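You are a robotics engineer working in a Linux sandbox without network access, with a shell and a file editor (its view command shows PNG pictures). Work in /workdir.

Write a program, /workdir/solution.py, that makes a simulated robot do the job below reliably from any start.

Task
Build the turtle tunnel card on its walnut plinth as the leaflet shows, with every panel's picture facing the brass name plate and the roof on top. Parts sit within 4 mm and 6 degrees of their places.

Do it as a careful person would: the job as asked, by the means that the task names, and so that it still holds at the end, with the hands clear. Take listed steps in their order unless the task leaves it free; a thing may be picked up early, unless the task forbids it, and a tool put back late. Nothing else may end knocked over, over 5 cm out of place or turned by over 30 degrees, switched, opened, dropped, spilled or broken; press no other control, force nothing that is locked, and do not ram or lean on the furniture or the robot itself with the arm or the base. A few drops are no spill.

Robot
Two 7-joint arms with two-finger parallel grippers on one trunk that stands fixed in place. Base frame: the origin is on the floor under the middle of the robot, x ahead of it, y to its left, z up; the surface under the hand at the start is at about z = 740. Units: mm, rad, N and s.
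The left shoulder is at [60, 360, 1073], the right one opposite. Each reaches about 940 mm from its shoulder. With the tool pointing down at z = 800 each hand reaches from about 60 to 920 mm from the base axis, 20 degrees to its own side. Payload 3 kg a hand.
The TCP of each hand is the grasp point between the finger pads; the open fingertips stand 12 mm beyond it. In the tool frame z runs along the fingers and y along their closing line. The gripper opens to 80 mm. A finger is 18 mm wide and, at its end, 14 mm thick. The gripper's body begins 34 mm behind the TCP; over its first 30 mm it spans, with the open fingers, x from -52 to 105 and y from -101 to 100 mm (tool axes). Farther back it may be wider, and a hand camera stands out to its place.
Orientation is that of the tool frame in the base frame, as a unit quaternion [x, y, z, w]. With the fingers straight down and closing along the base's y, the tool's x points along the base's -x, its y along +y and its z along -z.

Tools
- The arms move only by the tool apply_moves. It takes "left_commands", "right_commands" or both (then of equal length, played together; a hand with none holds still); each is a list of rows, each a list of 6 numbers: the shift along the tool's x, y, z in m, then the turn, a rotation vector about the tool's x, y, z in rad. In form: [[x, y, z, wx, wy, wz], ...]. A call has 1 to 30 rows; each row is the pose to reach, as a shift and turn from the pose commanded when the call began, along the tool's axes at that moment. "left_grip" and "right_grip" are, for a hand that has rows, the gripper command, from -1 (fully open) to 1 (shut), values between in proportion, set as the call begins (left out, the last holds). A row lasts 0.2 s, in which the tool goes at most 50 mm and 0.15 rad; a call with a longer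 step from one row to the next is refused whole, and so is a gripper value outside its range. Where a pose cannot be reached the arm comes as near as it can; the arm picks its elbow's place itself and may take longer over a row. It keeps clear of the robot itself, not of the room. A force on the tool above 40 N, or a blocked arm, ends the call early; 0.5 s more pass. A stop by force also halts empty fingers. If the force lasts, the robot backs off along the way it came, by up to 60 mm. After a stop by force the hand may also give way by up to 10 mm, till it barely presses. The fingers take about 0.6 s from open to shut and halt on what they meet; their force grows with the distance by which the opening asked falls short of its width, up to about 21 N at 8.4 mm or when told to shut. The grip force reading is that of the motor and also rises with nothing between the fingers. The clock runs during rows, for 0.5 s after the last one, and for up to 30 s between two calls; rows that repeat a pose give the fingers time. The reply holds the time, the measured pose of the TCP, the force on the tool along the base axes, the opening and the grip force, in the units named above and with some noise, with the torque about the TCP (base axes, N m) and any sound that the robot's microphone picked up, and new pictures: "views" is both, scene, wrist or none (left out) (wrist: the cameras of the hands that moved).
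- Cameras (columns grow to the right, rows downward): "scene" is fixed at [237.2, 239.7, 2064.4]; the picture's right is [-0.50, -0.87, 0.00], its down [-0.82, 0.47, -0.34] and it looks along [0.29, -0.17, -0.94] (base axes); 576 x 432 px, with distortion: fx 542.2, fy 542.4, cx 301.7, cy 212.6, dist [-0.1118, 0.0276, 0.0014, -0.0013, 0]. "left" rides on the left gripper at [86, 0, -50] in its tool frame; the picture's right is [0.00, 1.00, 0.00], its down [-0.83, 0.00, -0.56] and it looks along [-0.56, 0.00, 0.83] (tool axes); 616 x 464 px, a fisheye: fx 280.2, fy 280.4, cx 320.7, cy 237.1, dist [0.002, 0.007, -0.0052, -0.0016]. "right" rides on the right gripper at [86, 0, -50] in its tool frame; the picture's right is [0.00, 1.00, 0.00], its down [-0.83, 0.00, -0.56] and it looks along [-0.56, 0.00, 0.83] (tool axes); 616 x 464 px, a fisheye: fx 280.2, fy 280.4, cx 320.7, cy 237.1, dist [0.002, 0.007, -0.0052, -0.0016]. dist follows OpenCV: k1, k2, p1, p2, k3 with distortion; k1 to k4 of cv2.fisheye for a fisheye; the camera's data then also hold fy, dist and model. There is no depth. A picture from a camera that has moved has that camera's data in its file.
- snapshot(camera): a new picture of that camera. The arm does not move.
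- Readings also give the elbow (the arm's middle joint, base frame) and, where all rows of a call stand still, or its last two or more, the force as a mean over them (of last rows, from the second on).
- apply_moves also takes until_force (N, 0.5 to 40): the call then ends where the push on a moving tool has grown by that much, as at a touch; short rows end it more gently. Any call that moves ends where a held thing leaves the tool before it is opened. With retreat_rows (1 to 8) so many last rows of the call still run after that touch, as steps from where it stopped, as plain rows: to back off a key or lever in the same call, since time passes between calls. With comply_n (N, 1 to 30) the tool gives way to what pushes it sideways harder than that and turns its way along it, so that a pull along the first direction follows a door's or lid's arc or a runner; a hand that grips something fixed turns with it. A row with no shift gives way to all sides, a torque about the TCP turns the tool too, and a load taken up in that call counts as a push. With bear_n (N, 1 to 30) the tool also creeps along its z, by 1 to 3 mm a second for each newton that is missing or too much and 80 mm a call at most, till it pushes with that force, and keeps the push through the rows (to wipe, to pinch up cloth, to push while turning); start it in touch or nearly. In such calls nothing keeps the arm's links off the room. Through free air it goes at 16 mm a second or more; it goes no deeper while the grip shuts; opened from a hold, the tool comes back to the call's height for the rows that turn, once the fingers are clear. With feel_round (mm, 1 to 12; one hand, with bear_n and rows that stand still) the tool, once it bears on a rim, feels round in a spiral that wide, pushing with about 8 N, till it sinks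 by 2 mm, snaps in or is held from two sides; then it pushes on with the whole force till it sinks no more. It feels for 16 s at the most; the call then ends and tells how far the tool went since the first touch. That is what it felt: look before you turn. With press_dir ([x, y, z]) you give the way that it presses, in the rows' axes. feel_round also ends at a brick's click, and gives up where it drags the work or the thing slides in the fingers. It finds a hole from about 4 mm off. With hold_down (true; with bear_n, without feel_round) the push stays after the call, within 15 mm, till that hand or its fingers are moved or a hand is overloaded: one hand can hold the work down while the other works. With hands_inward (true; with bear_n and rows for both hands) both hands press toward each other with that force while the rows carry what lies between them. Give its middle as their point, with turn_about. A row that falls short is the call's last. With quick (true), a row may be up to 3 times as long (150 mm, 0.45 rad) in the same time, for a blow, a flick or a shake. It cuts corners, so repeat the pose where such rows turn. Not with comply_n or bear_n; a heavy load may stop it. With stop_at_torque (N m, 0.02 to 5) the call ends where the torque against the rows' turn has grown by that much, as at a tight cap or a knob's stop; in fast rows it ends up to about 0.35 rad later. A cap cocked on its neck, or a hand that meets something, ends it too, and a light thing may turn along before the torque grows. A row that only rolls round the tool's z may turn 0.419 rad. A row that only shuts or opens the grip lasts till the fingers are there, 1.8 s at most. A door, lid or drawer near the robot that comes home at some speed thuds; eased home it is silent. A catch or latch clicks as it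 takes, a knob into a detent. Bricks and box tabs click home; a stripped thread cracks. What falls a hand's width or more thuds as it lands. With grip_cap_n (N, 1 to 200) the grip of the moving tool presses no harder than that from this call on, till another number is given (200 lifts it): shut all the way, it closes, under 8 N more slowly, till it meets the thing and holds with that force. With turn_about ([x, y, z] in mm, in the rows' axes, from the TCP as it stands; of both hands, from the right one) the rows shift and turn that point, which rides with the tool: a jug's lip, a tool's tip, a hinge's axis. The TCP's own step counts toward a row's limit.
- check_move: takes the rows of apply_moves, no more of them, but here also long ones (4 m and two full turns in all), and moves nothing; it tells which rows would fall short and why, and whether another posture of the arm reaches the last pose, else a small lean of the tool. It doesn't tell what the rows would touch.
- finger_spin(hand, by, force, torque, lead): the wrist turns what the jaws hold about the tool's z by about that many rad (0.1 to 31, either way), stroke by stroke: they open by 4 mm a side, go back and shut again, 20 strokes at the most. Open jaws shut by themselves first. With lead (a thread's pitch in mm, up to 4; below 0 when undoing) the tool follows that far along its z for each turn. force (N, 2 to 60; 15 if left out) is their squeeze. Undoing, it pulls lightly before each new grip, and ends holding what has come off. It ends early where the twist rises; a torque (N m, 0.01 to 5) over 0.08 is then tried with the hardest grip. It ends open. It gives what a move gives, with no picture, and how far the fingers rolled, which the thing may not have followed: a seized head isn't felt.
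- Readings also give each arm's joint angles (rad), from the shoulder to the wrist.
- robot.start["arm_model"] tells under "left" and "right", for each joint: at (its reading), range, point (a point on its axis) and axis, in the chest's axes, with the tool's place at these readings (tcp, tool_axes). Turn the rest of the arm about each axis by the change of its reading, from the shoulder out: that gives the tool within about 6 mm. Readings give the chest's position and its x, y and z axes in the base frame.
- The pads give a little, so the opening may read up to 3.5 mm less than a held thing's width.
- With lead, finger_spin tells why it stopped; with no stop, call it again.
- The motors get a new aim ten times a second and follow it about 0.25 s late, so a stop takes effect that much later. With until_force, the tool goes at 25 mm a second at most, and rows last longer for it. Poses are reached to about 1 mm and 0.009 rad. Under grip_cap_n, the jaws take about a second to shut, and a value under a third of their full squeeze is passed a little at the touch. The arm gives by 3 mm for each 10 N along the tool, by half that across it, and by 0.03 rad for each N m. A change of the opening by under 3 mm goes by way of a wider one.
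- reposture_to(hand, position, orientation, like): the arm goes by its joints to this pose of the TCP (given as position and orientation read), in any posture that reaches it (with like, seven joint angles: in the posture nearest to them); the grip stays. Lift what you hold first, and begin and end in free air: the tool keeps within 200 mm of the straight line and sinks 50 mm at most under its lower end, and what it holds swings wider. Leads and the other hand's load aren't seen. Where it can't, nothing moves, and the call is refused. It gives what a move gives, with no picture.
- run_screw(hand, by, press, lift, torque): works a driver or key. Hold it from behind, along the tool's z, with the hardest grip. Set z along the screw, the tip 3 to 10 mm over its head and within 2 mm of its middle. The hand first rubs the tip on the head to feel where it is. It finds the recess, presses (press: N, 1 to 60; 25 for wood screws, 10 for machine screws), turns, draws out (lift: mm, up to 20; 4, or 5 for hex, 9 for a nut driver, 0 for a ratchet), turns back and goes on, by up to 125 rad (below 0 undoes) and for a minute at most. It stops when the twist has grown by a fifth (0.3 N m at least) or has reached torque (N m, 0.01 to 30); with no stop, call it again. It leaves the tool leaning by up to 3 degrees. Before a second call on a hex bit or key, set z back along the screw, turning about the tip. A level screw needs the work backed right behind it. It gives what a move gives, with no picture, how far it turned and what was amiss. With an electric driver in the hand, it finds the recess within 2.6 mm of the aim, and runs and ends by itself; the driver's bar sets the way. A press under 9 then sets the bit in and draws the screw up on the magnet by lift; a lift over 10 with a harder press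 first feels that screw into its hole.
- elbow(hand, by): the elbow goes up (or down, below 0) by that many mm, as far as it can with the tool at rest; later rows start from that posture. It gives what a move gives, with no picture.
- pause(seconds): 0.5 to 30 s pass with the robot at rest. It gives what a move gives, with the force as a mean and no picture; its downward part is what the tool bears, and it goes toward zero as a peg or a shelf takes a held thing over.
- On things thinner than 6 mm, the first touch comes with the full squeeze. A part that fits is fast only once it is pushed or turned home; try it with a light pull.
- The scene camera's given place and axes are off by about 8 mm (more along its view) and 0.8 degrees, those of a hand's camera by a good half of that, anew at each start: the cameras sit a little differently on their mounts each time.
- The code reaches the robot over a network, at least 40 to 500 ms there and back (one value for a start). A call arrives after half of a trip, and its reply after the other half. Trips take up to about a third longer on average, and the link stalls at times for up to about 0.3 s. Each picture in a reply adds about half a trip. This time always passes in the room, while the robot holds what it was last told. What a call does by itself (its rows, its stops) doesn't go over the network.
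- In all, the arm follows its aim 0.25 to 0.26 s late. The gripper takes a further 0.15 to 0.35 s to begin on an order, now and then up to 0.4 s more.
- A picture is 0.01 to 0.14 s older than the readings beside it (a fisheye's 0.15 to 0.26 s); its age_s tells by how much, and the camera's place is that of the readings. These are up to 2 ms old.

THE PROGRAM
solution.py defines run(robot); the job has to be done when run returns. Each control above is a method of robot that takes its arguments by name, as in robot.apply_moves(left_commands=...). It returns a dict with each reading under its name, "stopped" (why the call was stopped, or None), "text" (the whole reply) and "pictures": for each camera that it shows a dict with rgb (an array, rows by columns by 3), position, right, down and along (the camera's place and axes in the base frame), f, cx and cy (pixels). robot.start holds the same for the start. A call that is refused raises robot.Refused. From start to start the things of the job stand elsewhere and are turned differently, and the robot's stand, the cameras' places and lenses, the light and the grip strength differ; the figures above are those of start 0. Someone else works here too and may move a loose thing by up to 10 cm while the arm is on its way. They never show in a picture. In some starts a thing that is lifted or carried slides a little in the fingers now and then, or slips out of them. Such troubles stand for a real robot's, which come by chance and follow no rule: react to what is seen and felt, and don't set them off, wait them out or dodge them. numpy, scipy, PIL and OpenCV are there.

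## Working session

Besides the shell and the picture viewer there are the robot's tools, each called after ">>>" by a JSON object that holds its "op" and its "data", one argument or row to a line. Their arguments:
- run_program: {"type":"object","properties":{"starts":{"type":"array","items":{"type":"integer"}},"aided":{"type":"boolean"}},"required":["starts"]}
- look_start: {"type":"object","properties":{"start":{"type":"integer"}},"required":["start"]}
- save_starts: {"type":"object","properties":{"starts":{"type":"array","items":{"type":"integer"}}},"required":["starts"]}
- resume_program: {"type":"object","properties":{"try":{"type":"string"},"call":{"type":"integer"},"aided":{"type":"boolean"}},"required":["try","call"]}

Start 0 reads:
t: 0.0
left_position: [574.2, 398.0, 1055.8]
left_orientation: [0.0, 1.0, 0.0, 0.0]
left_contact_force: [-0.6, 0.4, 0.3]
left_wrist_torque: [0.02, 0.01, -0.02]
left_gripper_width: 80.1
left_grip_force: 0.1
left_joint angles: [-0.098, -0.077, 0.023, 2.201, 0.002, 1.018, -0.075]
left_elbow: [117.7, 362.5, 1394.6]
right_position: [621.5, -168.1, 1007.3]
right_orientation: [0.0, 1.0, 0.0, 0.0]
right_contact_force: [0.2, 0.4, -0.6]
right_wrist_torque: [-0.02, 0.01, 0.01]
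right_gripper_width: 79.8
right_grip_force: 0.0
right_joint angles: [0.262, 0.199, 0.07, 1.981, -0.017, 0.962, 0.34]
right_elbow: [196.0, -317.7, 1364.9]
chest position: [-0.1, 0.1, 1073.1]
chest axes: [[1.0, 0.0004, 0.0], [-0.0004, 1.0, 0.0], [0.0, 0.0, 1.0]]
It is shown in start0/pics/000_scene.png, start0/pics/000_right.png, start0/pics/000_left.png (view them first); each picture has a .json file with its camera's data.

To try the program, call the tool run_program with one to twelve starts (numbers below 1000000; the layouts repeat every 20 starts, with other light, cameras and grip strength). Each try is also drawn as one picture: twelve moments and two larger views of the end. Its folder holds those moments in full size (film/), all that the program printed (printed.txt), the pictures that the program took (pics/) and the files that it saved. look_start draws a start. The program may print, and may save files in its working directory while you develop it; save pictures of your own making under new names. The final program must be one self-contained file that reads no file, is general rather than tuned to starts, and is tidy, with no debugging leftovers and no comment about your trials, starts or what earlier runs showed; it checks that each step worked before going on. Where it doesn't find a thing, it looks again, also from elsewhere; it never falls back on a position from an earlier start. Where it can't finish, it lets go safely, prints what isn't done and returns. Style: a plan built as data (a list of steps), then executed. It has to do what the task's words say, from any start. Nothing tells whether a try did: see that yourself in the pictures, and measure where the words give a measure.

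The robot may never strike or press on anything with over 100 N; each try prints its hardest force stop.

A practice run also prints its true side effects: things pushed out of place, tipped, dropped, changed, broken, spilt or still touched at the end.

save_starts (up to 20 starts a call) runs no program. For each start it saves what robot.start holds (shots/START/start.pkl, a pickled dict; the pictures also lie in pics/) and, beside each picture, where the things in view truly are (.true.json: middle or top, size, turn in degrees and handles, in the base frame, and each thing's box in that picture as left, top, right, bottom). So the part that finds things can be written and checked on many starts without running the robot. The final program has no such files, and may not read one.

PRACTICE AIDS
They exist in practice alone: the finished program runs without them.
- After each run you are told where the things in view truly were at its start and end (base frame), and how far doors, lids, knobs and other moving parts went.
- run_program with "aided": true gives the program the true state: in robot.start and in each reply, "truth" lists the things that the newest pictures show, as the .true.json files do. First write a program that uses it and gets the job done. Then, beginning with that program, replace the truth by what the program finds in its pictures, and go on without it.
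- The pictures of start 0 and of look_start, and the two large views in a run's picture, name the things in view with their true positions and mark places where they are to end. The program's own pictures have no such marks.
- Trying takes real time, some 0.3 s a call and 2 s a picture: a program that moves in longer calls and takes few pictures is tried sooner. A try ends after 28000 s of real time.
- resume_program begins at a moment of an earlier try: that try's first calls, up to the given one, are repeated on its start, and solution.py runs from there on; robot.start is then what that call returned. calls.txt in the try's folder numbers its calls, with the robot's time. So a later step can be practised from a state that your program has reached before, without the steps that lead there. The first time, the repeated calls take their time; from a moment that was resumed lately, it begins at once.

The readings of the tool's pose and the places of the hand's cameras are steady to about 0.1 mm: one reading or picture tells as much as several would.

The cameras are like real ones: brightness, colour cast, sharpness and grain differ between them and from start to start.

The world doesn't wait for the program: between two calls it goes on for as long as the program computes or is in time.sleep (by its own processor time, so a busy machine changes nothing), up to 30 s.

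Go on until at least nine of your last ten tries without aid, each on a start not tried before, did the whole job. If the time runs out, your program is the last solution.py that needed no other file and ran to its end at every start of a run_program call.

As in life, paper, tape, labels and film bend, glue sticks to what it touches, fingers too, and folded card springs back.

```bash
cd /workdir; ls -laR . | head -50; cat start0/pics/*.json; nproc; python3 -c "import cv2, numpy, scipy; print(cv2.__version__, numpy.__version__, scipy.__version__)"
```

```text
.:
total 16
drwxr-xr-x  4 agent agent 4096 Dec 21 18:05 .
drwxr-xr-x 22 root  root  4096 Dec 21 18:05 ..
drwxr-xr-x  2 agent agent 4096 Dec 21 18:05 pics
drwxr-xr-x  3 agent agent 4096 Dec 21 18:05 start0

./pics:
total 8
drwxr-xr-x 2 agent agent 4096 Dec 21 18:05 .
drwxr-xr-x 4 agent agent 4096 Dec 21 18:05 ..

./start0:
total 12
drwxr-xr-x 3 agent agent 4096 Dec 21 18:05 .
drwxr-xr-x 4 agent agent 4096 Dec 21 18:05 ..
drwxr-xr-x 2 agent agent 4096 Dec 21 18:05 pics

./start0/pics:
total 1024
drwxr-xr-x 2 agent agent   4096 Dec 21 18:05 .
drwxr-xr-x 3 agent agent   4096 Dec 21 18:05 ..
-rw-r--r-- 1 agent agent    268 Jan  1  1970 000_left.json
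-rw-r--r-- 1 agent agent 339525 Jan  1  1970 000_left.png
-rw-r--r-- 1 agent agent    270 Jan  1  1970 000_right.json
-rw-r--r-- 1 agent agent 344748 Jan  1  1970 000_right.png
-rw-r--r-- 1 agent agent    274 Jan  1  1970 000_scene.json
-rw-r--r-- 1 agent agent 338682 Jan  1  1970 000_scene.png
{"position": [488.4, 398.9, 1105.7], "right": [-0.0023, 1.0, -0.0004], "down": [0.8273, 0.0021, 0.5619], "along": [0.5619, 0.0009, -0.8273], "f": 280.2, "cx": 320.7, "cy": 237.1, "fy": 280.4, "dist": [0.002, 0.007, -0.0052, -0.0016], "model": "fisheye", "age_s": 0.25}{"position": [535.4, -168.1, 1057.4], "right": [-0.0024, 1.0, -0.0003], "down": [0.8273, 0.0021, 0.5617], "along": [0.5617, 0.0011, -0.8273], "f": 280.2, "cx": 320.7, "cy": 237.1, "fy": 280.4, "dist": [0.002, 0.007, -0.0052, -0.0016], "model": "fisheye", "age_s": 0.227}{"position": [237.2, 239.7, 2064.4], "right": [-0.4997, -0.8662, 0.0], "down": [-0.8159, 0.4706, -0.336], "along": [0.291, -0.1679, -0.9419], "f": 542.2, "cx": 301.7, "cy": 212.6, "fy": 542.4, "dist": [-0.1118, 0.0276, 0.0014, -0.0013, 0], "model": "radial", "age_s": 0.086}2
4.12.0 2.3.5 1.16.1
```

View /workdir/start0/pics/000_scene.png

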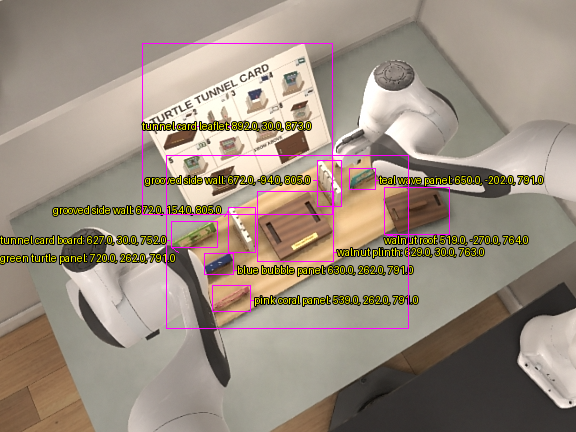

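View /workdir/start0/pics/000_right.png

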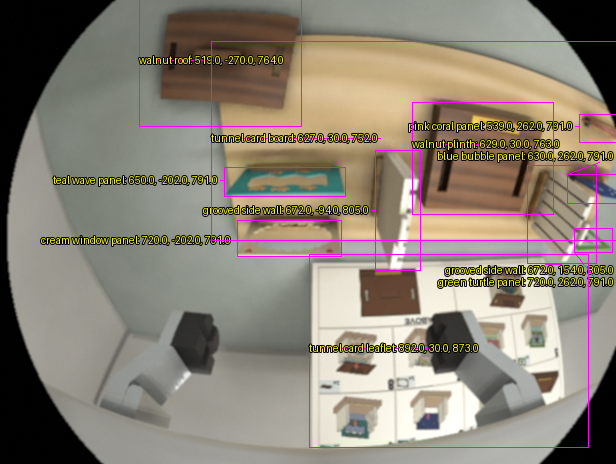

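View /workdir/start0/pics/000_left.png

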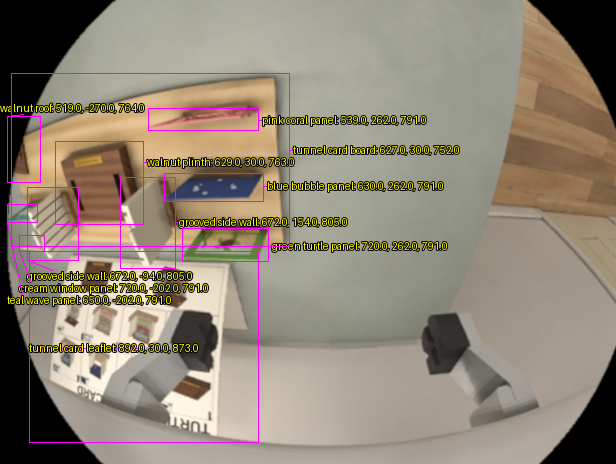

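>>> {"op": "save_starts", "data": {
  "starts": [0,1,2,3,4,5,6,7,8,9,10,11,12,13,14,15,16,17,18,19]
}}

```text
shots/0: start.pkl, pics/000_scene.true.json, pics/000_right.true.json, pics/000_left.true.json
shots/1: start.pkl, pics/000_scene.true.json, pics/000_right.true.json, pics/000_left.true.json
shots/2: start.pkl, pics/000_scene.true.json, pics/000_right.true.json, pics/000_left.true.json
shots/3: start.pkl, pics/000_scene.true.json, pics/000_right.true.json, pics/000_left.true.json
shots/4: start.pkl, pics/000_scene.true.json, pics/000_right.true.json, pics/000_left.true.json
shots/5: start.pkl, pics/000_scene.true.json, pics/000_right.true.json, pics/000_left.true.json
shots/6: start.pkl, pics/000_scene.true.json, pics/000_right.true.json, pics/000_left.true.json
shots/7: start.pkl, pics/000_scene.true.json, pics/000_right.true.json, pics/000_left.true.json
shots/8: start.pkl, pics/000_scene.true.json, pics/000_right.true.json, pics/000_left.true.json
shots/9: start.pkl, pics/000_scene.true.json, pics/000_right.true.json, pics/000_left.true.json
shots/10: start.pkl, pics/000_scene.true.json, pics/000_right.true.json, pics/000_left.true.json
shots/11: start.pkl, pics/000_scene.true.json, pics/000_right.true.json, pics/000_left.true.json
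shots/12: start.pkl, pics/000_scene.true.json, pics/000_right.true.json, pics/000_left.true.json
shots/13: start.pkl, pics/000_scene.true.json, pics/000_right.true.json, pics/000_left.true.json
shots/14: start.pkl, pics/000_scene.true.json, pics/000_right.true.json, pics/000_left.true.json
shots/15: start.pkl, pics/000_scene.true.json, pics/000_right.true.json, pics/000_left.true.json
shots/16: start.pkl, pics/000_scene.true.json, pics/000_right.true.json, pics/000_left.true.json
shots/17: start.pkl, pics/000_scene.true.json, pics/000_right.true.json, pics/000_left.true.json
shots/18: start.pkl, pics/000_scene.true.json, pics/000_right.true.json, pics/000_left.true.json
shots/19: start.pkl, pics/000_scene.true.json, pics/000_right.true.json, pics/000_left.true.json
```

```bash
cd /workdir; ls shots/0 shots/0/pics; cat shots/0/pics/000_scene.true.json; echo; cat shots/0/pics/000_right.true.json; echo; python3 -c "
import pickle
d=pickle.load(open('shots/0/start.pkl','rb'))
for k,v in d.items():
    if k=='pictures':
        for c,p in v.items(): print(c,{kk:(vv if kk!='rgb' else vv.shape) for kk,vv in p.items()})
    else: print(k,':',v)
"
```

```text
shots/0:
pics
start.pkl

shots/0/pics:
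000_left.json
000_left.png
000_left.true.json
000_right.json
000_right.png
000_right.true.json
000_scene.json
000_scene.png
000_scene.true.json
{"time_s": 0.0, "things": [{"name": "grooved side wall", "centre": [672.0, 154.0, 805.0], "size": [12.0, 96.0, 108.0], "yaw": -90.0, "tilt": 0, "foot_top_z": [751.0, 859.0], "box": [228, 207, 255, 252]}, {"name": "grooved side wall", "centre": [672.0, -94.0, 805.0], "size": [12.0, 96.0, 108.0], "yaw": 90.0, "tilt": 0, "foot_top_z": [751.0, 859.0], "box": [317, 160, 341, 206]}, {"name": "cream window panel", "centre": [720.0, -202.0, 791.0], "size": [110.0, 2.0, 80.0], "yaw": -90.0, "tilt": 4, "foot_top_z": [751.0, 831.0]}, {"name": "pink coral panel", "centre": [539.0, 262.0, 791.0], "size": [110.0, 2.0, 80.0], "yaw": -90.0, "tilt": 4, "foot_top_z": [751.0, 831.0], "box": [212, 285, 250, 311]}, {"name": "green turtle panel", "centre": [720.0, 262.0, 791.0], "size": [110.0, 2.0, 80.0], "yaw": -90.0, "tilt": 3, "foot_top_z": [751.0, 831.0], "box": [171, 221, 217, 247]}, {"name": "teal wave panel", "centre": [650.0, -202.0, 791.0], "size": [110.0, 2.0, 80.0], "yaw": -90.0, "tilt": 4, "foot_top_z": [751.0, 831.0], "box": [349, 168, 375, 189]}, {"name": "blue bubble panel", "centre": [630.0, 262.0, 791.0], "size": [110.0, 2.0, 80.0], "yaw": -90.0, "tilt": 3, "foot_top_z": [751.0, 831.0], "box": [204, 253, 233, 274]}, {"name": "walnut roof", "centre": [519.0, -270.0, 764.0], "size": [144.0, 100.0, 27.0], "yaw": -101.0, "tilt": 0, "foot_top_z": [751.0, 778.0], "box": [384, 187, 449, 234]}, {"name": "walnut plinth", "centre": [629.0, 30.0, 763.0], "size": [150.0, 121.0, 24.0], "yaw": -90.0, "tilt": 0, "foot_top_z": [751.0, 775.0], "box": [257, 191, 333, 261]}, {"name": "tunnel card board", "centre": [627.0, 30.0, 752.0], "size": [620.0,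 250.0, 25.0], "yaw": -90.0, "tilt": 0, "foot_top_z": [740.0, 765.0], "box": [166, 155, 408, 328]}, {"name": "tunnel card leaflet", "centre": [892.0, 30.0, 873.0], "size": [420.0, 193.0, 265.0], "yaw": -90.0, "tilt": 0, "foot_top_z": [740.0, 1005.0], "box": [142, 43, 332, 214]}]}
{"time_s": 0.0, "things": [{"name": "grooved side wall", "centre": [672.0, 154.0, 805.0], "size": [12.0, 96.0, 108.0], "yaw": -90.0, "tilt": 0, "foot_top_z": [751.0, 859.0], "box": [527, 165, 596, 263]}, {"name": "grooved side wall", "centre": [672.0, -94.0, 805.0], "size": [12.0, 96.0, 108.0], "yaw": 90.0, "tilt": 0, "foot_top_z": [751.0, 859.0], "box": [375, 150, 420, 270]}, {"name": "cream window panel", "centre": [720.0, -202.0, 791.0], "size": [110.0, 2.0, 80.0], "yaw": -90.0, "tilt": 4, "foot_top_z": [751.0, 831.0], "box": [237, 220, 341, 256]}, {"name": "pink coral panel", "centre": [539.0, 262.0, 791.0], "size": [110.0, 2.0, 80.0], "yaw": -90.0, "tilt": 4, "foot_top_z": [751.0, 831.0], "box": [579, 114, 628, 142]}, {"name": "green turtle panel", "centre": [720.0, 262.0, 791.0], "size": [110.0, 2.0, 80.0], "yaw": -90.0, "tilt": 3, "foot_top_z": [751.0, 831.0], "box": [574, 228, 612, 252]}, {"name": "teal wave panel", "centre": [650.0, -202.0, 791.0], "size": [110.0, 2.0, 80.0], "yaw": -90.0, "tilt": 4, "foot_top_z": [751.0, 831.0], "box": [224, 167, 345, 196]}, {"name": "blue bubble panel", "centre": [630.0, 262.0, 791.0], "size": [110.0, 2.0, 80.0], "yaw": -90.0, "tilt": 3, "foot_top_z": [751.0, 831.0], "box": [567, 174, 632, 203]}, {"name": "walnut roof", "centre": [519.0, -270.0, 764.0], "size": [144.0, 100.0, 27.0], "yaw": -101.0, "tilt": 0, "foot_top_z": [751.0, 778.0], "box": [139, -7, 301, 126]}, {"name": "walnut plinth", "centre": [629.0, 30.0, 763.0], "size": [150.0, 121.0, 24.0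], "yaw": -90.0, "tilt": 0, "foot_top_z": [751.0, 775.0], "box": [412, 102, 553, 214]}, {"name": "tunnel card board", "centre": [627.0, 30.0, 752.0], "size": [620.0, 250.0, 25.0], "yaw": -90.0, "tilt": 0, "foot_top_z": [740.0, 765.0], "box": [211, 41, 638, 240]}, {"name": "tunnel card leaflet", "centre": [892.0, 30.0, 873.0], "size": [420.0, 193.0, 265.0], "yaw": -90.0, "tilt": 0, "foot_top_z": [740.0, 1005.0], "box": [309, 254, 588, 447]}]}
stopped : None
text : t: 0.0
left_position: [574.2, 398.0, 1055.8]
left_orientation: [0.0, 1.0, 0.0, 0.0]
left_contact_force: [-0.6, 0.4, 0.3]
left_wrist_torque: [0.02, 0.01, -0.02]
left_gripper_width: 80.1
left_grip_force: 0.1
left_joint angles: [-0.098, -0.077, 0.023, 2.201, 0.002, 1.018, -0.075]
left_elbow: [117.7, 362.5, 1394.6]
right_position: [621.5, -168.1, 1007.3]
right_orientation: [0.0, 1.0, 0.0, 0.0]
right_contact_force: [0.2, 0.4, -0.6]
right_wrist_torque: [-0.02, 0.01, 0.01]
right_gripper_width: 79.8
right_grip_force: 0.0
right_joint angles: [0.262, 0.199, 0.07, 1.981, -0.017, 0.962, 0.34]
right_elbow: [196.0, -317.7, 1364.9]
chest position: [-0.1, 0.1, 1073.1]
chest axes: [[1.0, 0.0004, 0.0], [-0.0004, 1.0, 0.0], [0.0, 0.0, 1.0]]
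t : 0.0
left_position : [574.2, 398.0, 1055.8]
left_orientation : [0.0, 1.0, 0.0, 0.0]
left_contact_force : [-0.6, 0.4, 0.3]
left_wrist_torque : [0.02, 0.01, -0.02]
left_gripper_width : 80.1
left_grip_force : 0.1
left_joint angles : [-0.098, -0.077, 0.023, 2.201, 0.002, 1.018, -0.075]
left_elbow : [117.7, 362.5, 1394.6]
right_position : [621.5, -168.1, 1007.3]
right_orientation : [0.0, 1.0, 0.0, 0.0]
right_contact_force : [0.2, 0.4, -0.6]
right_wrist_torque : [-0.02, 0.01, 0.01]
right_gripper_width : 79.8
right_grip_force : 0.0
right_joint angles : [0.262, 0.199, 0.07, 1.981, -0.017, 0.962, 0.34]
right_elbow : [196.0, -317.7, 1364.9]
chest position : [-0.1, 0.1, 1073.1]
chest axes : [[1.0, 0.0004, 0.0], [-0.0004, 1.0, 0.0], [0.0, 0.0, 1.0]]
scene {'position': array([ 237.2,  239.7, 2064.4]), 'right': array([-0.4997, -0.8662,  0.    ]), 'down': array([-0.8159,  0.4706, -0.336 ]), 'along': array([ 0.291 , -0.1679, -0.9419]), 'f': 542.2, 'cx': 301.7, 'cy': 212.6, 'fy': 542.4, 'dist': array([-0.1118,  0.0276,  0.0014, -0.0013,  0.    ]), 'model': 'radial', 'age_s': 0.086, 'rgb': (432, 576, 3)}
right {'position': array([ 535.4, -168.1, 1057.4]), 'right': array([-2.4e-03,  1.0e+00, -3.0e-04]), 'down': array([0.8273, 0.0021, 0.5617]), 'along': array([ 0.5617,  0.0011, -0.8273]), 'f': 280.2, 'cx': 320.7, 'cy': 237.1, 'fy': 280.4, 'dist': array([ 0.002 ,  0.007 , -0.0052, -0.0016]), 'model': 'fisheye', 'age_s': 0.227, 'rgb': (464, 616, 3)}
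left {'position': array([ 488.4,  398.9, 1105.7]), 'right': array([-2.3e-03,  1.0e+00, -4.0e-04]), 'down': array([0.8273, 0.0021, 0.5619]), 'along': array([ 0.5619,  0.0009, -0.8273]), 'f': 280.2, 'cx': 320.7, 'cy': 237.1, 'fy': 280.4, 'dist': array([ 0.002 ,  0.007 , -0.0052, -0.0016]), 'model': 'fisheye', 'age_s': 0.25, 'rgb': (464, 616, 3)}
arm_model : {'left': {'at': [-0.09721, -0.07732, 0.02339, 2.20156, 0.00209, 1.01735, -0.0747], 'range': [[-2.86234, 2.86234], [-1.72788, 1.72788], [-2.86234, 2.86234], [0.10472, 3.03687], [-2.86234, 2.86234], [-0.57596, 3.12414], [-3.64774, 2.07694]], 'point': [[60.0, 360.0, 0.0], [60.0, 360.0, 0.0], [35.7, 357.6, 315.1], [117.7, 363.7, 321.4], [486.7, 391.3, 189.8], [486.7, 391.3, 189.8], [574.5, 397.9, 82.8]], 'axis': [[0.0, 0.0, -1.0], [-0.0971, 0.9953, 0.0], [0.0769, 0.0075, -0.997], [-0.0738, 0.9973, 0.0018], [-0.8484, -0.0638, 0.5256], [-0.075, 0.9972, 0.0], [0.0, 0.0, 1.0]], 'slides': [False, False, False, False, False, False, False], 'tcp': [574.5, 397.9, -17.2], 'tool_axes': [[-1.0, -0.0004, 0.0], [-0.0004, 1.0, 0.0], [0.0, 0.0, -1.0]]}, 'right': {'at': [0.2625, 0.19949, 0.06946, 1.98182, -0.01676, 0.9608, 0.33982], 'range': [[-2.86234, 2.86234], [-1.72788, 1.72788], [-2.86234, 2.86234], [0.10472, 3.03687], [-2.86234, 2.86234], [-0.57596, 3.12414], [-3.64774, 2.07694]], 'point': [[60.0, -360.0, 0.0], [60.0, -360.0, 0.0], [120.5, -343.8, 309.7], [196.9, -317.3, 293.4], [538.6, -197.8, 141.1], [538.6, -197.8, 141.1], [621.6, -168.4, 34.1]], 'axis': [[0.0, 0.0, 1.0], [-0.2595, 0.9657, 0.0], [0.1913, 0.0514, 0.9802], [-0.3247, 0.9457, 0.0138], [0.7727, 0.2736, -0.5728], [-0.3337, 0.9427, 0.0], [0.0001, 0.0001, -1.0]], 'slides': [False, False, False, False, False, False, False], 'tcp': [621.6, -168.4, -65.9], 'tool_axes': [[-1.0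, -0.0004, -0.0001], [-0.0004, 1.0, 0.0001], [0.0001, 0.0001, -1.0]]}}
```

```bash
cd /workdir; cat > truth.py <<'E'
import json,glob,pickle
def truth(s):
    out={}
    for c in ('scene','left','right'):
        for t in json.load(open(f'/workdir/shots/{s}/pics/000_{c}.true.json'))['things']:
            out[(t['name'],tuple(t['centre']))]=t
    return list(out.values())
def start(s): return pickle.load(open(f'/workdir/shots/{s}/start.pkl','rb'))
E
python3 -c "
from truth import *
import numpy as np
for s in range(20):
    T=truth(s); d=start(s)
    b=[t for t in T if 'board' in t['name']][0]
    a=np.radians(b['yaw']+90); R=np.array([[np.cos(a),np.sin(a)],[-np.sin(a),np.cos(a)]])
    print('---',s,'board',b['centre'],b['yaw'],b['size'],'L',d['left_position'],'R',d['right_position'], d['pictures']['scene']['position'])
    for t in sorted(T,key=lambda t:t['name']):
        if t is b: continue
        p=R@(np.array(t['centre'][:2])-b['centre'][:2])
        print('   %-22s %7.1f %7.1f z%5.0f yaw %5.0f tilt %d'%(t['name'],p[0],p[1],t['centre'][2]-b['centre'][2],(t['yaw']-b['yaw']+180)%360-180,t['tilt']),t['size'])
"
```

```text
--- 0 board [627.0, 30.0, 752.0] -90.0 [620.0, 250.0, 25.0] L [574.2, 398.0, 1055.8] R [621.5, -168.1, 1007.3] [ 237.2  239.7 2064.4]
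   blue bubble panel          3.0   232.0 z   39 yaw     0 tilt 3 [110.0, 2.0, 80.0]
   cream window panel        93.0  -232.0 z   39 yaw     0 tilt 4 [110.0, 2.0, 80.0]
   green turtle panel        93.0   232.0 z   39 yaw     0 tilt 3 [110.0, 2.0, 80.0]
   grooved side wall         45.0   124.0 z   53 yaw     0 tilt 0 [12.0, 96.0, 108.0]
   grooved side wall         45.0  -124.0 z   53 yaw  -180 tilt 0 [12.0, 96.0, 108.0]
   pink coral panel         -88.0   232.0 z   39 yaw     0 tilt 4 [110.0, 2.0, 80.0]
   teal wave panel           23.0  -232.0 z   39 yaw     0 tilt 4 [110.0, 2.0, 80.0]
   tunnel card leaflet      265.0     0.0 z  121 yaw     0 tilt 0 [420.0, 193.0, 265.0]
   walnut plinth              2.0     0.0 z   11 yaw     0 tilt 0 [150.0, 121.0, 24.0]
   walnut roof             -108.0  -300.0 z   12 yaw   -11 tilt 0 [144.0, 100.0, 27.0]
--- 1 board [627.0, 80.0, 752.0] -90.0 [620.0, 250.0, 25.0] L [467.7, 344.9, 1027.0] R [678.5, -168.8, 1019.4] [  57.5  642.7 1061.9]
   blue bubble panel          3.0   232.0 z   39 yaw     0 tilt 3 [110.0, 2.0, 80.0]
   cream window panel        92.0  -232.0 z   39 yaw     0 tilt 4 [110.0, 2.0, 80.0]
   green turtle panel        93.0   232.0 z   39 yaw     0 tilt 3 [110.0, 2.0, 80.0]
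   grooved side wall         45.0   124.0 z   53 yaw     0 tilt 0 [12.0, 96.0, 108.0]
   grooved side wall         45.0  -124.0 z   53 yaw  -180 tilt 0 [12.0, 96.0, 108.0]
   pink coral panel         -87.0   232.0 z   39 yaw     0 tilt 4 [110.0, 2.0, 80.0]
   teal wave panel           23.0  -232.0 z   39 yaw     0 tilt 4 [110.0, 2.0, 80.0]
   tunnel card leaflet      265.0     0.0 z  121 yaw     0 tilt 0 [420.0, 193.0, 265.0]
   walnut plinth              2.0     0.0 z   11 yaw     0 tilt 0 [150.0, 121.0, 24.0]
   walnut roof             -169.0  -112.0 z    9 yaw  -108 tilt 5 [144.0, 100.0, 27.0]
--- 2 board [627.0, 30.0, 752.0] -90.0 [620.0, 250.0, 25.0] L [500.4, 303.0, 1046.5] R [547.9, -108.9, 1013.8] [  68.3  555.1 1185. ]
   blue bubble panel          3.0   232.0 z   39 yaw     0 tilt 3 [110.0, 2.0, 80.0]
   cream window panel        93.0  -232.0 z   39 yaw     0 tilt 4 [110.0, 2.0, 80.0]
   green turtle panel        93.0   232.0 z   39 yaw     0 tilt 3 [110.0, 2.0, 80.0]
   grooved side wall         45.0   124.0 z   53 yaw     0 tilt 0 [12.0, 96.0, 108.0]
   grooved side wall         45.0  -124.0 z   53 yaw  -180 tilt 0 [12.0, 96.0, 108.0]
   pink coral panel         -88.0   232.0 z   39 yaw     0 tilt 4 [110.0, 2.0, 80.0]
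   teal wave panel           23.0  -232.0 z   39 yaw     0 tilt 4 [110.0, 2.0, 80.0]
   tunnel card leaflet      265.0     0.0 z  121 yaw     0 tilt 0 [420.0, 193.0, 265.0]
   walnut plinth              2.0     0.0 z   11 yaw     0 tilt 0 [150.0, 121.0, 24.0]
   walnut roof              -87.0  -263.0 z   12 yaw    98 tilt 0 [144.0, 100.0, 27.0]
--- 3 board [677.0, 130.0, 752.0] -90.0 [620.0, 250.0, 25.0] L [470.1, 323.2, 1051.4] R [409.1, -32.9, 1075.1] [ 428.9  -64.3 1673.8]
   blue bubble panel          3.0   232.0 z   39 yaw     0 tilt 3 [110.0, 2.0, 80.0]
   cream window panel        92.0  -232.0 z   39 yaw     0 tilt 4 [110.0, 2.0, 80.0]
   green turtle panel        93.0   232.0 z   39 yaw     0 tilt 3 [110.0, 2.0, 80.0]
   grooved side wall         45.0   124.0 z   53 yaw     0 tilt 0 [12.0, 96.0, 108.0]
   grooved side wall         45.0  -124.0 z   53 yaw  -180 tilt 0 [12.0, 96.0, 108.0]
   pink coral panel         -87.0   232.0 z   39 yaw     0 tilt 4 [110.0, 2.0, 80.0]
   teal wave panel           23.0  -232.0 z   39 yaw     0 tilt 4 [110.0, 2.0, 80.0]
   walnut plinth              2.0     0.0 z   11 yaw     0 tilt 0 [150.0, 121.0, 24.0]
   walnut roof             -136.0  -247.0 z   11 yaw    86 tilt 8 [144.0, 100.0, 27.0]
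--- 4 board [627.0, 30.0, 752.0] -90.0 [620.0, 250.0, 25.0] L [596.8, 324.1, 1008.9] R [646.5, -127.3, 1045.1] [ 332.7  159.  1665.6]
   blue bubble panel          3.0   232.0 z   39 yaw     0 tilt 3 [110.0, 2.0, 80.0]
   cream window panel        93.0  -232.0 z   39 yaw     0 tilt 4 [110.0, 2.0, 80.0]
   green turtle panel        93.0   232.0 z   39 yaw     0 tilt 3 [110.0, 2.0, 80.0]
   grooved side wall         45.0   124.0 z   53 yaw     0 tilt 0 [12.0, 96.0, 108.0]
   grooved side wall         45.0  -124.0 z   53 yaw  -180 tilt 0 [12.0, 96.0, 108.0]
   pink coral panel         -88.0   232.0 z   39 yaw     0 tilt 4 [110.0, 2.0, 80.0]
   teal wave panel           23.0  -232.0 z   39 yaw     0 tilt 4 [110.0, 2.0, 80.0]
   tunnel card leaflet      265.0     0.0 z  121 yaw     0 tilt 0 [420.0, 193.0, 265.0]
   walnut plinth              2.0     0.0 z   11 yaw     0 tilt 0 [150.0, 121.0, 24.0]
   walnut roof             -127.0  -186.0 z   12 yaw    15 tilt 9 [144.0, 100.0, 27.0]
--- 5 board [627.0, 30.0, 752.0] -90.0 [620.0, 250.0, 25.0] L [417.0, 310.3, 1082.4] R [604.0, -178.6, 1065.6] [ 392.6  102.4 1707.8]
   blue bubble panel          3.0   232.0 z   39 yaw     0 tilt 3 [110.0, 2.0, 80.0]
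   cream window panel        92.0  -232.0 z   39 yaw     0 tilt 4 [110.0, 2.0, 80.0]
   green turtle panel        93.0   232.0 z   39 yaw     0 tilt 3 [110.0, 2.0, 80.0]
   grooved side wall         45.0   124.0 z   53 yaw     0 tilt 0 [12.0, 96.0, 108.0]
   grooved side wall         45.0  -124.0 z   53 yaw  -180 tilt 0 [12.0, 96.0, 108.0]
   pink coral panel         -87.0   232.0 z   39 yaw     0 tilt 4 [110.0, 2.0, 80.0]
   teal wave panel           23.0  -232.0 z   39 yaw     0 tilt 4 [110.0, 2.0, 80.0]
   tunnel card leaflet      265.0     0.0 z  121 yaw     0 tilt 0 [420.0, 193.0, 265.0]
   walnut plinth              2.0     0.0 z   11 yaw     0 tilt 0 [150.0, 121.0, 24.0]
   walnut roof             -152.0  -169.0 z    9 yaw  -175 tilt 8 [144.0, 100.0, 27.0]
--- 6 board [627.0, 30.0, 752.0] -90.0 [620.0, 250.0, 25.0] L [599.1, 321.4, 999.9] R [634.5, -185.3, 1002.8] [ 328.9   46.2 1673.8]
   blue bubble panel          3.0   232.0 z   39 yaw     0 tilt 3 [110.0, 2.0, 80.0]
   cream window panel        93.0  -232.0 z   39 yaw     0 tilt 4 [110.0, 2.0, 80.0]
   green turtle panel        93.0   232.0 z   39 yaw     0 tilt 3 [110.0, 2.0, 80.0]
   grooved side wall         45.0   124.0 z   53 yaw     0 tilt 0 [12.0, 96.0, 108.0]
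   grooved side wall         45.0  -124.0 z   53 yaw  -180 tilt 0 [12.0, 96.0, 108.0]
   pink coral panel         -88.0   232.0 z   39 yaw     0 tilt 4 [110.0, 2.0, 80.0]
   teal wave panel           23.0  -232.0 z   39 yaw     0 tilt 4 [110.0, 2.0, 80.0]
   tunnel card leaflet      265.0     0.0 z  121 yaw     0 tilt 0 [420.0, 193.0, 265.0]
   walnut plinth              2.0     0.0 z   11 yaw     0 tilt 0 [150.0, 121.0, 24.0]
   walnut roof             -113.0  -200.0 z   12 yaw    49 tilt 0 [144.0, 100.0, 27.0]
--- 7 board [627.0, 30.0, 752.0] -90.0 [620.0, 250.0, 25.0] L [537.1, 335.5, 1083.6] R [588.4, -164.0, 1065.4] [ 416.6   46.2 1703.6]
   blue bubble panel          3.0   232.0 z   39 yaw     0 tilt 3 [110.0, 2.0, 80.0]
   cream window panel        93.0  -232.0 z   39 yaw     0 tilt 4 [110.0, 2.0, 80.0]
   green turtle panel        93.0   232.0 z   39 yaw     0 tilt 3 [110.0, 2.0, 80.0]
   grooved side wall         45.0   124.0 z   53 yaw     0 tilt 0 [12.0, 96.0, 108.0]
   grooved side wall         45.0  -124.0 z   53 yaw  -180 tilt 0 [12.0, 96.0, 108.0]
   pink coral panel         -88.0   232.0 z   39 yaw     0 tilt 4 [110.0, 2.0, 80.0]
   teal wave panel           23.0  -232.0 z   39 yaw     0 tilt 4 [110.0, 2.0, 80.0]
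   tunnel card leaflet      265.0     0.0 z  121 yaw     0 tilt 0 [420.0, 193.0, 265.0]
   walnut plinth              2.0     0.0 z   11 yaw     0 tilt 0 [150.0, 121.0, 24.0]
   walnut roof             -147.0  -175.0 z   10 yaw   -31 tilt 6 [144.0, 100.0, 27.0]
--- 8 board [677.0, 30.0, 752.0] -90.0 [620.0, 250.0, 25.0] L [596.8, 323.1, 1075.2] R [593.8, -145.4, 997.7] [ 459.8   81.6 1695.6]
   blue bubble panel          3.0   232.0 z   39 yaw     0 tilt 3 [110.0, 2.0, 80.0]
   cream window panel        92.0  -232.0 z   39 yaw     0 tilt 4 [110.0, 2.0, 80.0]
   green turtle panel        93.0   232.0 z   39 yaw     0 tilt 3 [110.0, 2.0, 80.0]
   grooved side wall         45.0   124.0 z   53 yaw     0 tilt 0 [12.0, 96.0, 108.0]
   grooved side wall         45.0  -124.0 z   53 yaw  -180 tilt 0 [12.0, 96.0, 108.0]
   pink coral panel         -87.0   232.0 z   39 yaw     0 tilt 4 [110.0, 2.0, 80.0]
   teal wave panel           23.0  -232.0 z   39 yaw     0 tilt 4 [110.0, 2.0, 80.0]
   tunnel card leaflet      265.0     0.0 z  121 yaw     0 tilt 0 [420.0, 193.0, 265.0]
   walnut plinth              2.0     0.0 z   11 yaw     0 tilt 0 [150.0, 121.0, 24.0]
   walnut roof             -141.0  -194.0 z   11 yaw  -134 tilt 6 [144.0, 100.0, 27.0]
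--- 9 board [627.0, 30.0, 752.0] -90.0 [620.0, 250.0, 25.0] L [607.8, 293.7, 1015.0] R [625.9, -197.8, 1071.8] [ 396.7   21.9 1709.6]
   blue bubble panel          3.0   232.0 z   39 yaw     0 tilt 3 [110.0, 2.0, 80.0]
   cream window panel        92.0  -232.0 z   39 yaw     0 tilt 4 [110.0, 2.0, 80.0]
   green turtle panel        93.0   232.0 z   39 yaw     0 tilt 3 [110.0, 2.0, 80.0]
   grooved side wall         45.0   124.0 z   53 yaw     0 tilt 0 [12.0, 96.0, 108.0]
   grooved side wall         45.0  -124.0 z   53 yaw  -180 tilt 0 [12.0, 96.0, 108.0]
   pink coral panel         -87.0   232.0 z   39 yaw     0 tilt 4 [110.0, 2.0, 80.0]
   teal wave panel           23.0  -232.0 z   39 yaw     0 tilt 4 [110.0, 2.0, 80.0]
   tunnel card leaflet      265.0     0.0 z  121 yaw     0 tilt 0 [420.0, 193.0, 265.0]
   walnut plinth              2.0     0.0 z   11 yaw     0 tilt 0 [150.0, 121.0, 24.0]
   walnut roof             -105.0  -271.0 z   12 yaw   -81 tilt 0 [144.0, 100.0, 27.0]
--- 10 board [627.0, 30.0, 752.0] -90.0 [620.0, 250.0, 25.0] L [549.2, 403.4, 1090.4] R [597.0, -163.0, 1078.3] [ 369.7  263.5 1719.5]
   blue bubble panel          3.0   232.0 z   39 yaw     0 tilt 3 [110.0, 2.0, 80.0]
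   cream window panel        93.0  -232.0 z   39 yaw     0 tilt 4 [110.0, 2.0, 80.0]
   green turtle panel        93.0   232.0 z   39 yaw     0 tilt 3 [110.0, 2.0, 80.0]
   grooved side wall         45.0   124.0 z   53 yaw     0 tilt 0 [12.0, 96.0, 108.0]
   grooved side wall         45.0  -124.0 z   53 yaw  -180 tilt 0 [12.0, 96.0, 108.0]
   pink coral panel         -88.0   232.0 z   39 yaw     0 tilt 4 [110.0, 2.0, 80.0]
   teal wave panel           23.0  -232.0 z   39 yaw     0 tilt 4 [110.0, 2.0, 80.0]
   tunnel card leaflet      265.0     0.0 z  121 yaw     0 tilt 0 [420.0, 193.0, 265.0]
   walnut plinth              2.0     0.0 z   11 yaw     0 tilt 0 [150.0, 121.0, 24.0]
   walnut roof             -108.0  -275.0 z   12 yaw   128 tilt 0 [144.0, 100.0, 27.0]
--- 11 board [627.0, 30.0, 752.0] -90.0 [620.0, 250.0, 25.0] L [460.4, 237.4, 1023.0] R [628.5, -179.1, 1081.9] [ 341.3  124.3 1677.3]
   blue bubble panel          3.0   232.0 z   39 yaw     0 tilt 3 [110.0, 2.0, 80.0]
   cream window panel        92.0  -232.0 z   39 yaw     0 tilt 4 [110.0, 2.0, 80.0]
   green turtle panel        93.0   232.0 z   39 yaw     0 tilt 3 [110.0, 2.0, 80.0]
   grooved side wall         45.0   124.0 z   53 yaw     0 tilt 0 [12.0, 96.0, 108.0]
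   grooved side wall         45.0  -124.0 z   53 yaw  -180 tilt 0 [12.0, 96.0, 108.0]
   pink coral panel         -87.0   232.0 z   39 yaw     0 tilt 4 [110.0, 2.0, 80.0]
   teal wave panel           23.0  -232.0 z   39 yaw     0 tilt 4 [110.0, 2.0, 80.0]
   tunnel card leaflet      265.0     0.0 z  121 yaw     0 tilt 0 [420.0, 193.0, 265.0]
   walnut plinth              2.0     0.0 z   11 yaw     0 tilt 0 [150.0, 121.0, 24.0]
   walnut roof             -100.0  -247.0 z   12 yaw    76 tilt 0 [144.0, 100.0, 27.0]
--- 12 board [627.0, 30.0, 752.0] -90.0 [620.0, 250.0, 25.0] L [494.7, 368.4, 1056.8] R [633.2, -164.6, 1097.8] [ 406.   174.9 1722.4]
   blue bubble panel          3.0   232.0 z   39 yaw     0 tilt 3 [110.0, 2.0, 80.0]
   cream window panel        92.0  -232.0 z   39 yaw     0 tilt 4 [110.0, 2.0, 80.0]
   green turtle panel        93.0   232.0 z   39 yaw     0 tilt 3 [110.0, 2.0, 80.0]
   grooved side wall         45.0   124.0 z   53 yaw     0 tilt 0 [12.0, 96.0, 108.0]
   grooved side wall         45.0  -124.0 z   53 yaw  -180 tilt 0 [12.0, 96.0, 108.0]
   pink coral panel         -87.0   232.0 z   39 yaw     0 tilt 4 [110.0, 2.0, 80.0]
   teal wave panel           23.0  -232.0 z   39 yaw     0 tilt 4 [110.0, 2.0, 80.0]
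   tunnel card leaflet      265.0     0.0 z  121 yaw     0 tilt 0 [420.0, 193.0, 265.0]
   walnut plinth              2.0     0.0 z   11 yaw     0 tilt 0 [150.0, 121.0, 24.0]
   walnut roof             -144.0  -280.0 z   10 yaw   108 tilt 6 [144.0, 100.0, 27.0]
--- 13 board [627.0, 130.0, 752.0] -90.0 [620.0, 250.0, 25.0] L [518.6, 381.1, 1102.4] R [671.3, -127.1, 1066.9] [ 361.2   49.6 1676.3]
   blue bubble panel          3.0   232.0 z   39 yaw     0 tilt 3 [110.0, 2.0, 80.0]
   cream window panel        92.0  -232.0 z   39 yaw     0 tilt 4 [110.0, 2.0, 80.0]
   green turtle panel        93.0   232.0 z   39 yaw     0 tilt 3 [110.0, 2.0, 80.0]
   grooved side wall         45.0   124.0 z   53 yaw     0 tilt 0 [12.0, 96.0, 108.0]
   grooved side wall         45.0  -124.0 z   53 yaw  -180 tilt 0 [12.0, 96.0, 108.0]
   pink coral panel         -87.0   232.0 z   39 yaw     0 tilt 4 [110.0, 2.0, 80.0]
   teal wave panel           23.0  -232.0 z   39 yaw     0 tilt 4 [110.0, 2.0, 80.0]
   tunnel card leaflet      265.0     0.0 z  121 yaw     0 tilt 0 [420.0, 193.0, 265.0]
   walnut plinth              2.0     0.0 z   11 yaw     0 tilt 0 [150.0, 121.0, 24.0]
   walnut roof             -163.0   -69.0 z    9 yaw  -149 tilt 5 [144.0, 100.0, 27.0]
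--- 14 board [677.0, -20.0, 752.0] -90.0 [620.0, 250.0, 25.0] L [561.1, 351.9, 1013.2] R [625.0, -187.7, 1100.4] [ -75.3   -7.9 1510.1]
   blue bubble panel          3.0   232.0 z   39 yaw     0 tilt 3 [110.0, 2.0, 80.0]
   cream window panel        93.0  -232.0 z   39 yaw     0 tilt 4 [110.0, 2.0, 80.0]
   green turtle panel        93.0   232.0 z   39 yaw     0 tilt 3 [110.0, 2.0, 80.0]
   grooved side wall         45.0   124.0 z   53 yaw     0 tilt 0 [12.0, 96.0, 108.0]
   grooved side wall         45.0  -124.0 z   53 yaw  -180 tilt 0 [12.0, 96.0, 108.0]
   pink coral panel         -88.0   232.0 z   39 yaw     0 tilt 4 [110.0, 2.0, 80.0]
   teal wave panel           23.0  -232.0 z   39 yaw     0 tilt 4 [110.0, 2.0, 80.0]
   tunnel card leaflet      265.0     0.0 z  121 yaw     0 tilt 0 [420.0, 193.0, 265.0]
   walnut plinth              3.0     0.0 z   11 yaw     0 tilt 0 [150.0, 121.0, 24.0]
   walnut roof             -113.0  -193.0 z   12 yaw    69 tilt 0 [144.0, 100.0, 27.0]
--- 15 board [727.0, -70.0, 752.0] -90.0 [620.0, 250.0, 25.0] L [629.5, 250.5, 1079.3] R [626.8, -228.3, 1098.5] [ 277.5 -604.2 1417.4]
   blue bubble panel          3.0   232.0 z   39 yaw     0 tilt 3 [110.0, 2.0, 80.0]
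   cream window panel        93.0  -232.0 z   39 yaw     0 tilt 4 [110.0, 2.0, 80.0]
   green turtle panel        93.0   232.0 z   39 yaw     0 tilt 3 [110.0, 2.0, 80.0]
   grooved side wall         45.0   124.0 z   53 yaw     0 tilt 0 [12.0, 96.0, 108.0]
   grooved side wall         45.0  -124.0 z   53 yaw  -180 tilt 0 [12.0, 96.0, 108.0]
   pink coral panel         -88.0   232.0 z   39 yaw     0 tilt 4 [110.0, 2.0, 80.0]
   teal wave panel           23.0  -232.0 z   39 yaw     0 tilt 4 [110.0, 2.0, 80.0]
   walnut plinth              3.0     0.0 z   11 yaw     0 tilt 0 [150.0, 121.0, 24.0]
   walnut roof             -137.0  -272.0 z   11 yaw    33 tilt 7 [144.0, 100.0, 27.0]
--- 16 board [677.0, -20.0, 752.0] -90.0 [620.0, 250.0, 25.0] L [604.3, 339.2, 1019.7] R [516.1, -170.0, 1037.8] [ 422.1 -151.9 1737. ]
   blue bubble panel          3.0   232.0 z   39 yaw     0 tilt 3 [110.0, 2.0, 80.0]
   cream window panel        93.0  -232.0 z   39 yaw     0 tilt 4 [110.0, 2.0, 80.0]
   green turtle panel        93.0   232.0 z   39 yaw     0 tilt 3 [110.0, 2.0, 80.0]
   grooved side wall         45.0   124.0 z   53 yaw     0 tilt 0 [12.0, 96.0, 108.0]
   grooved side wall         45.0  -124.0 z   53 yaw  -180 tilt 0 [12.0, 96.0, 108.0]
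   pink coral panel         -88.0   232.0 z   39 yaw     0 tilt 4 [110.0, 2.0, 80.0]
   teal wave panel           23.0  -232.0 z   39 yaw     0 tilt 4 [110.0, 2.0, 80.0]
   walnut plinth              3.0     0.0 z   11 yaw     0 tilt 0 [150.0, 121.0, 24.0]
   walnut roof              -90.0  -290.0 z   12 yaw   -71 tilt 0 [144.0, 100.0, 27.0]
--- 17 board [627.0, 30.0, 752.0] -90.0 [620.0, 250.0, 25.0] L [437.7, 321.4, 1020.7] R [532.2, -164.1, 1058.8] [ 408.2  188.7 1687.3]
   blue bubble panel          3.0   232.0 z   39 yaw     0 tilt 3 [110.0, 2.0, 80.0]
   cream window panel        93.0  -232.0 z   39 yaw     0 tilt 4 [110.0, 2.0, 80.0]
   green turtle panel        93.0   232.0 z   39 yaw     0 tilt 3 [110.0, 2.0, 80.0]
   grooved side wall         45.0   124.0 z   53 yaw     0 tilt 0 [12.0, 96.0, 108.0]
   grooved side wall         45.0  -124.0 z   53 yaw  -180 tilt 0 [12.0, 96.0, 108.0]
   pink coral panel         -88.0   232.0 z   39 yaw     0 tilt 4 [110.0, 2.0, 80.0]
   teal wave panel           23.0  -232.0 z   39 yaw     0 tilt 4 [110.0, 2.0, 80.0]
   walnut plinth              2.0     0.0 z   11 yaw     0 tilt 0 [150.0, 121.0, 24.0]
   walnut roof              -46.0  -241.0 z   12 yaw   177 tilt 0 [144.0, 100.0, 27.0]
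--- 18 board [627.0, 30.0, 752.0] -90.0 [620.0, 250.0, 25.0] L [613.7, 329.7, 1032.0] R [521.7, -183.7, 997.9] [ 313.6  116.8 1671.5]
   blue bubble panel          3.0   232.0 z   39 yaw     0 tilt 3 [110.0, 2.0, 80.0]
   cream window panel        93.0  -232.0 z   39 yaw     0 tilt 4 [110.0, 2.0, 80.0]
   green turtle panel        93.0   232.0 z   39 yaw     0 tilt 3 [110.0, 2.0, 80.0]
   grooved side wall         45.0   124.0 z   53 yaw     0 tilt 0 [12.0, 96.0, 108.0]
   grooved side wall         45.0  -124.0 z   53 yaw  -180 tilt 0 [12.0, 96.0, 108.0]
   pink coral panel         -88.0   232.0 z   39 yaw     0 tilt 4 [110.0, 2.0, 80.0]
   teal wave panel           23.0  -232.0 z   39 yaw     0 tilt 4 [110.0, 2.0, 80.0]
   walnut plinth              2.0     0.0 z   11 yaw     0 tilt 0 [150.0, 121.0, 24.0]
   walnut roof             -104.0  -241.0 z   12 yaw  -179 tilt 0 [144.0, 100.0, 27.0]
--- 19 board [627.0, -20.0, 752.0] -90.0 [620.0, 250.0, 25.0] L [548.5, 239.1, 1042.0] R [496.4, -181.4, 1090.9] [ 348.3  -36.  1678.4]
   blue bubble panel          3.0   232.0 z   39 yaw     0 tilt 3 [110.0, 2.0, 80.0]
   cream window panel        93.0  -232.0 z   39 yaw     0 tilt 4 [110.0, 2.0, 80.0]
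   green turtle panel        93.0   232.0 z   39 yaw     0 tilt 3 [110.0, 2.0, 80.0]
   grooved side wall         45.0   124.0 z   53 yaw     0 tilt 0 [12.0, 96.0, 108.0]
   grooved side wall         45.0  -124.0 z   53 yaw  -180 tilt 0 [12.0, 96.0, 108.0]
   pink coral panel         -88.0   232.0 z   39 yaw     0 tilt 4 [110.0, 2.0, 80.0]
   teal wave panel           23.0  -232.0 z   39 yaw     0 tilt 4 [110.0, 2.0, 80.0]
   walnut plinth              3.0     0.0 z   11 yaw     0 tilt 0 [150.0, 121.0, 24.0]
   walnut roof             -115.0  -182.0 z   12 yaw    72 tilt 0 [144.0, 100.0, 27.0]
```

```bash
cd /workdir; python3 -c "
from truth import *
import numpy as np,cv2
ims=[start(s)['pictures']['scene']['rgb'] for s in range(20)]
for k in range(2):
    g=np.vstack([np.hstack(ims[k*9+r*3:k*9+r*3+3]) for r in range(3)])
    cv2.imwrite(f'/tmp/scenes{k}.png',g[:,:,::-1])
im=ims[0][30:330,130:460]
cv2.imwrite('/tmp/z.png',cv2.resize(im,None,fx=4,fy=4,interpolation=cv2.INTER_CUBIC)[:,:,::-1])
"
```

```text
(no output)
```

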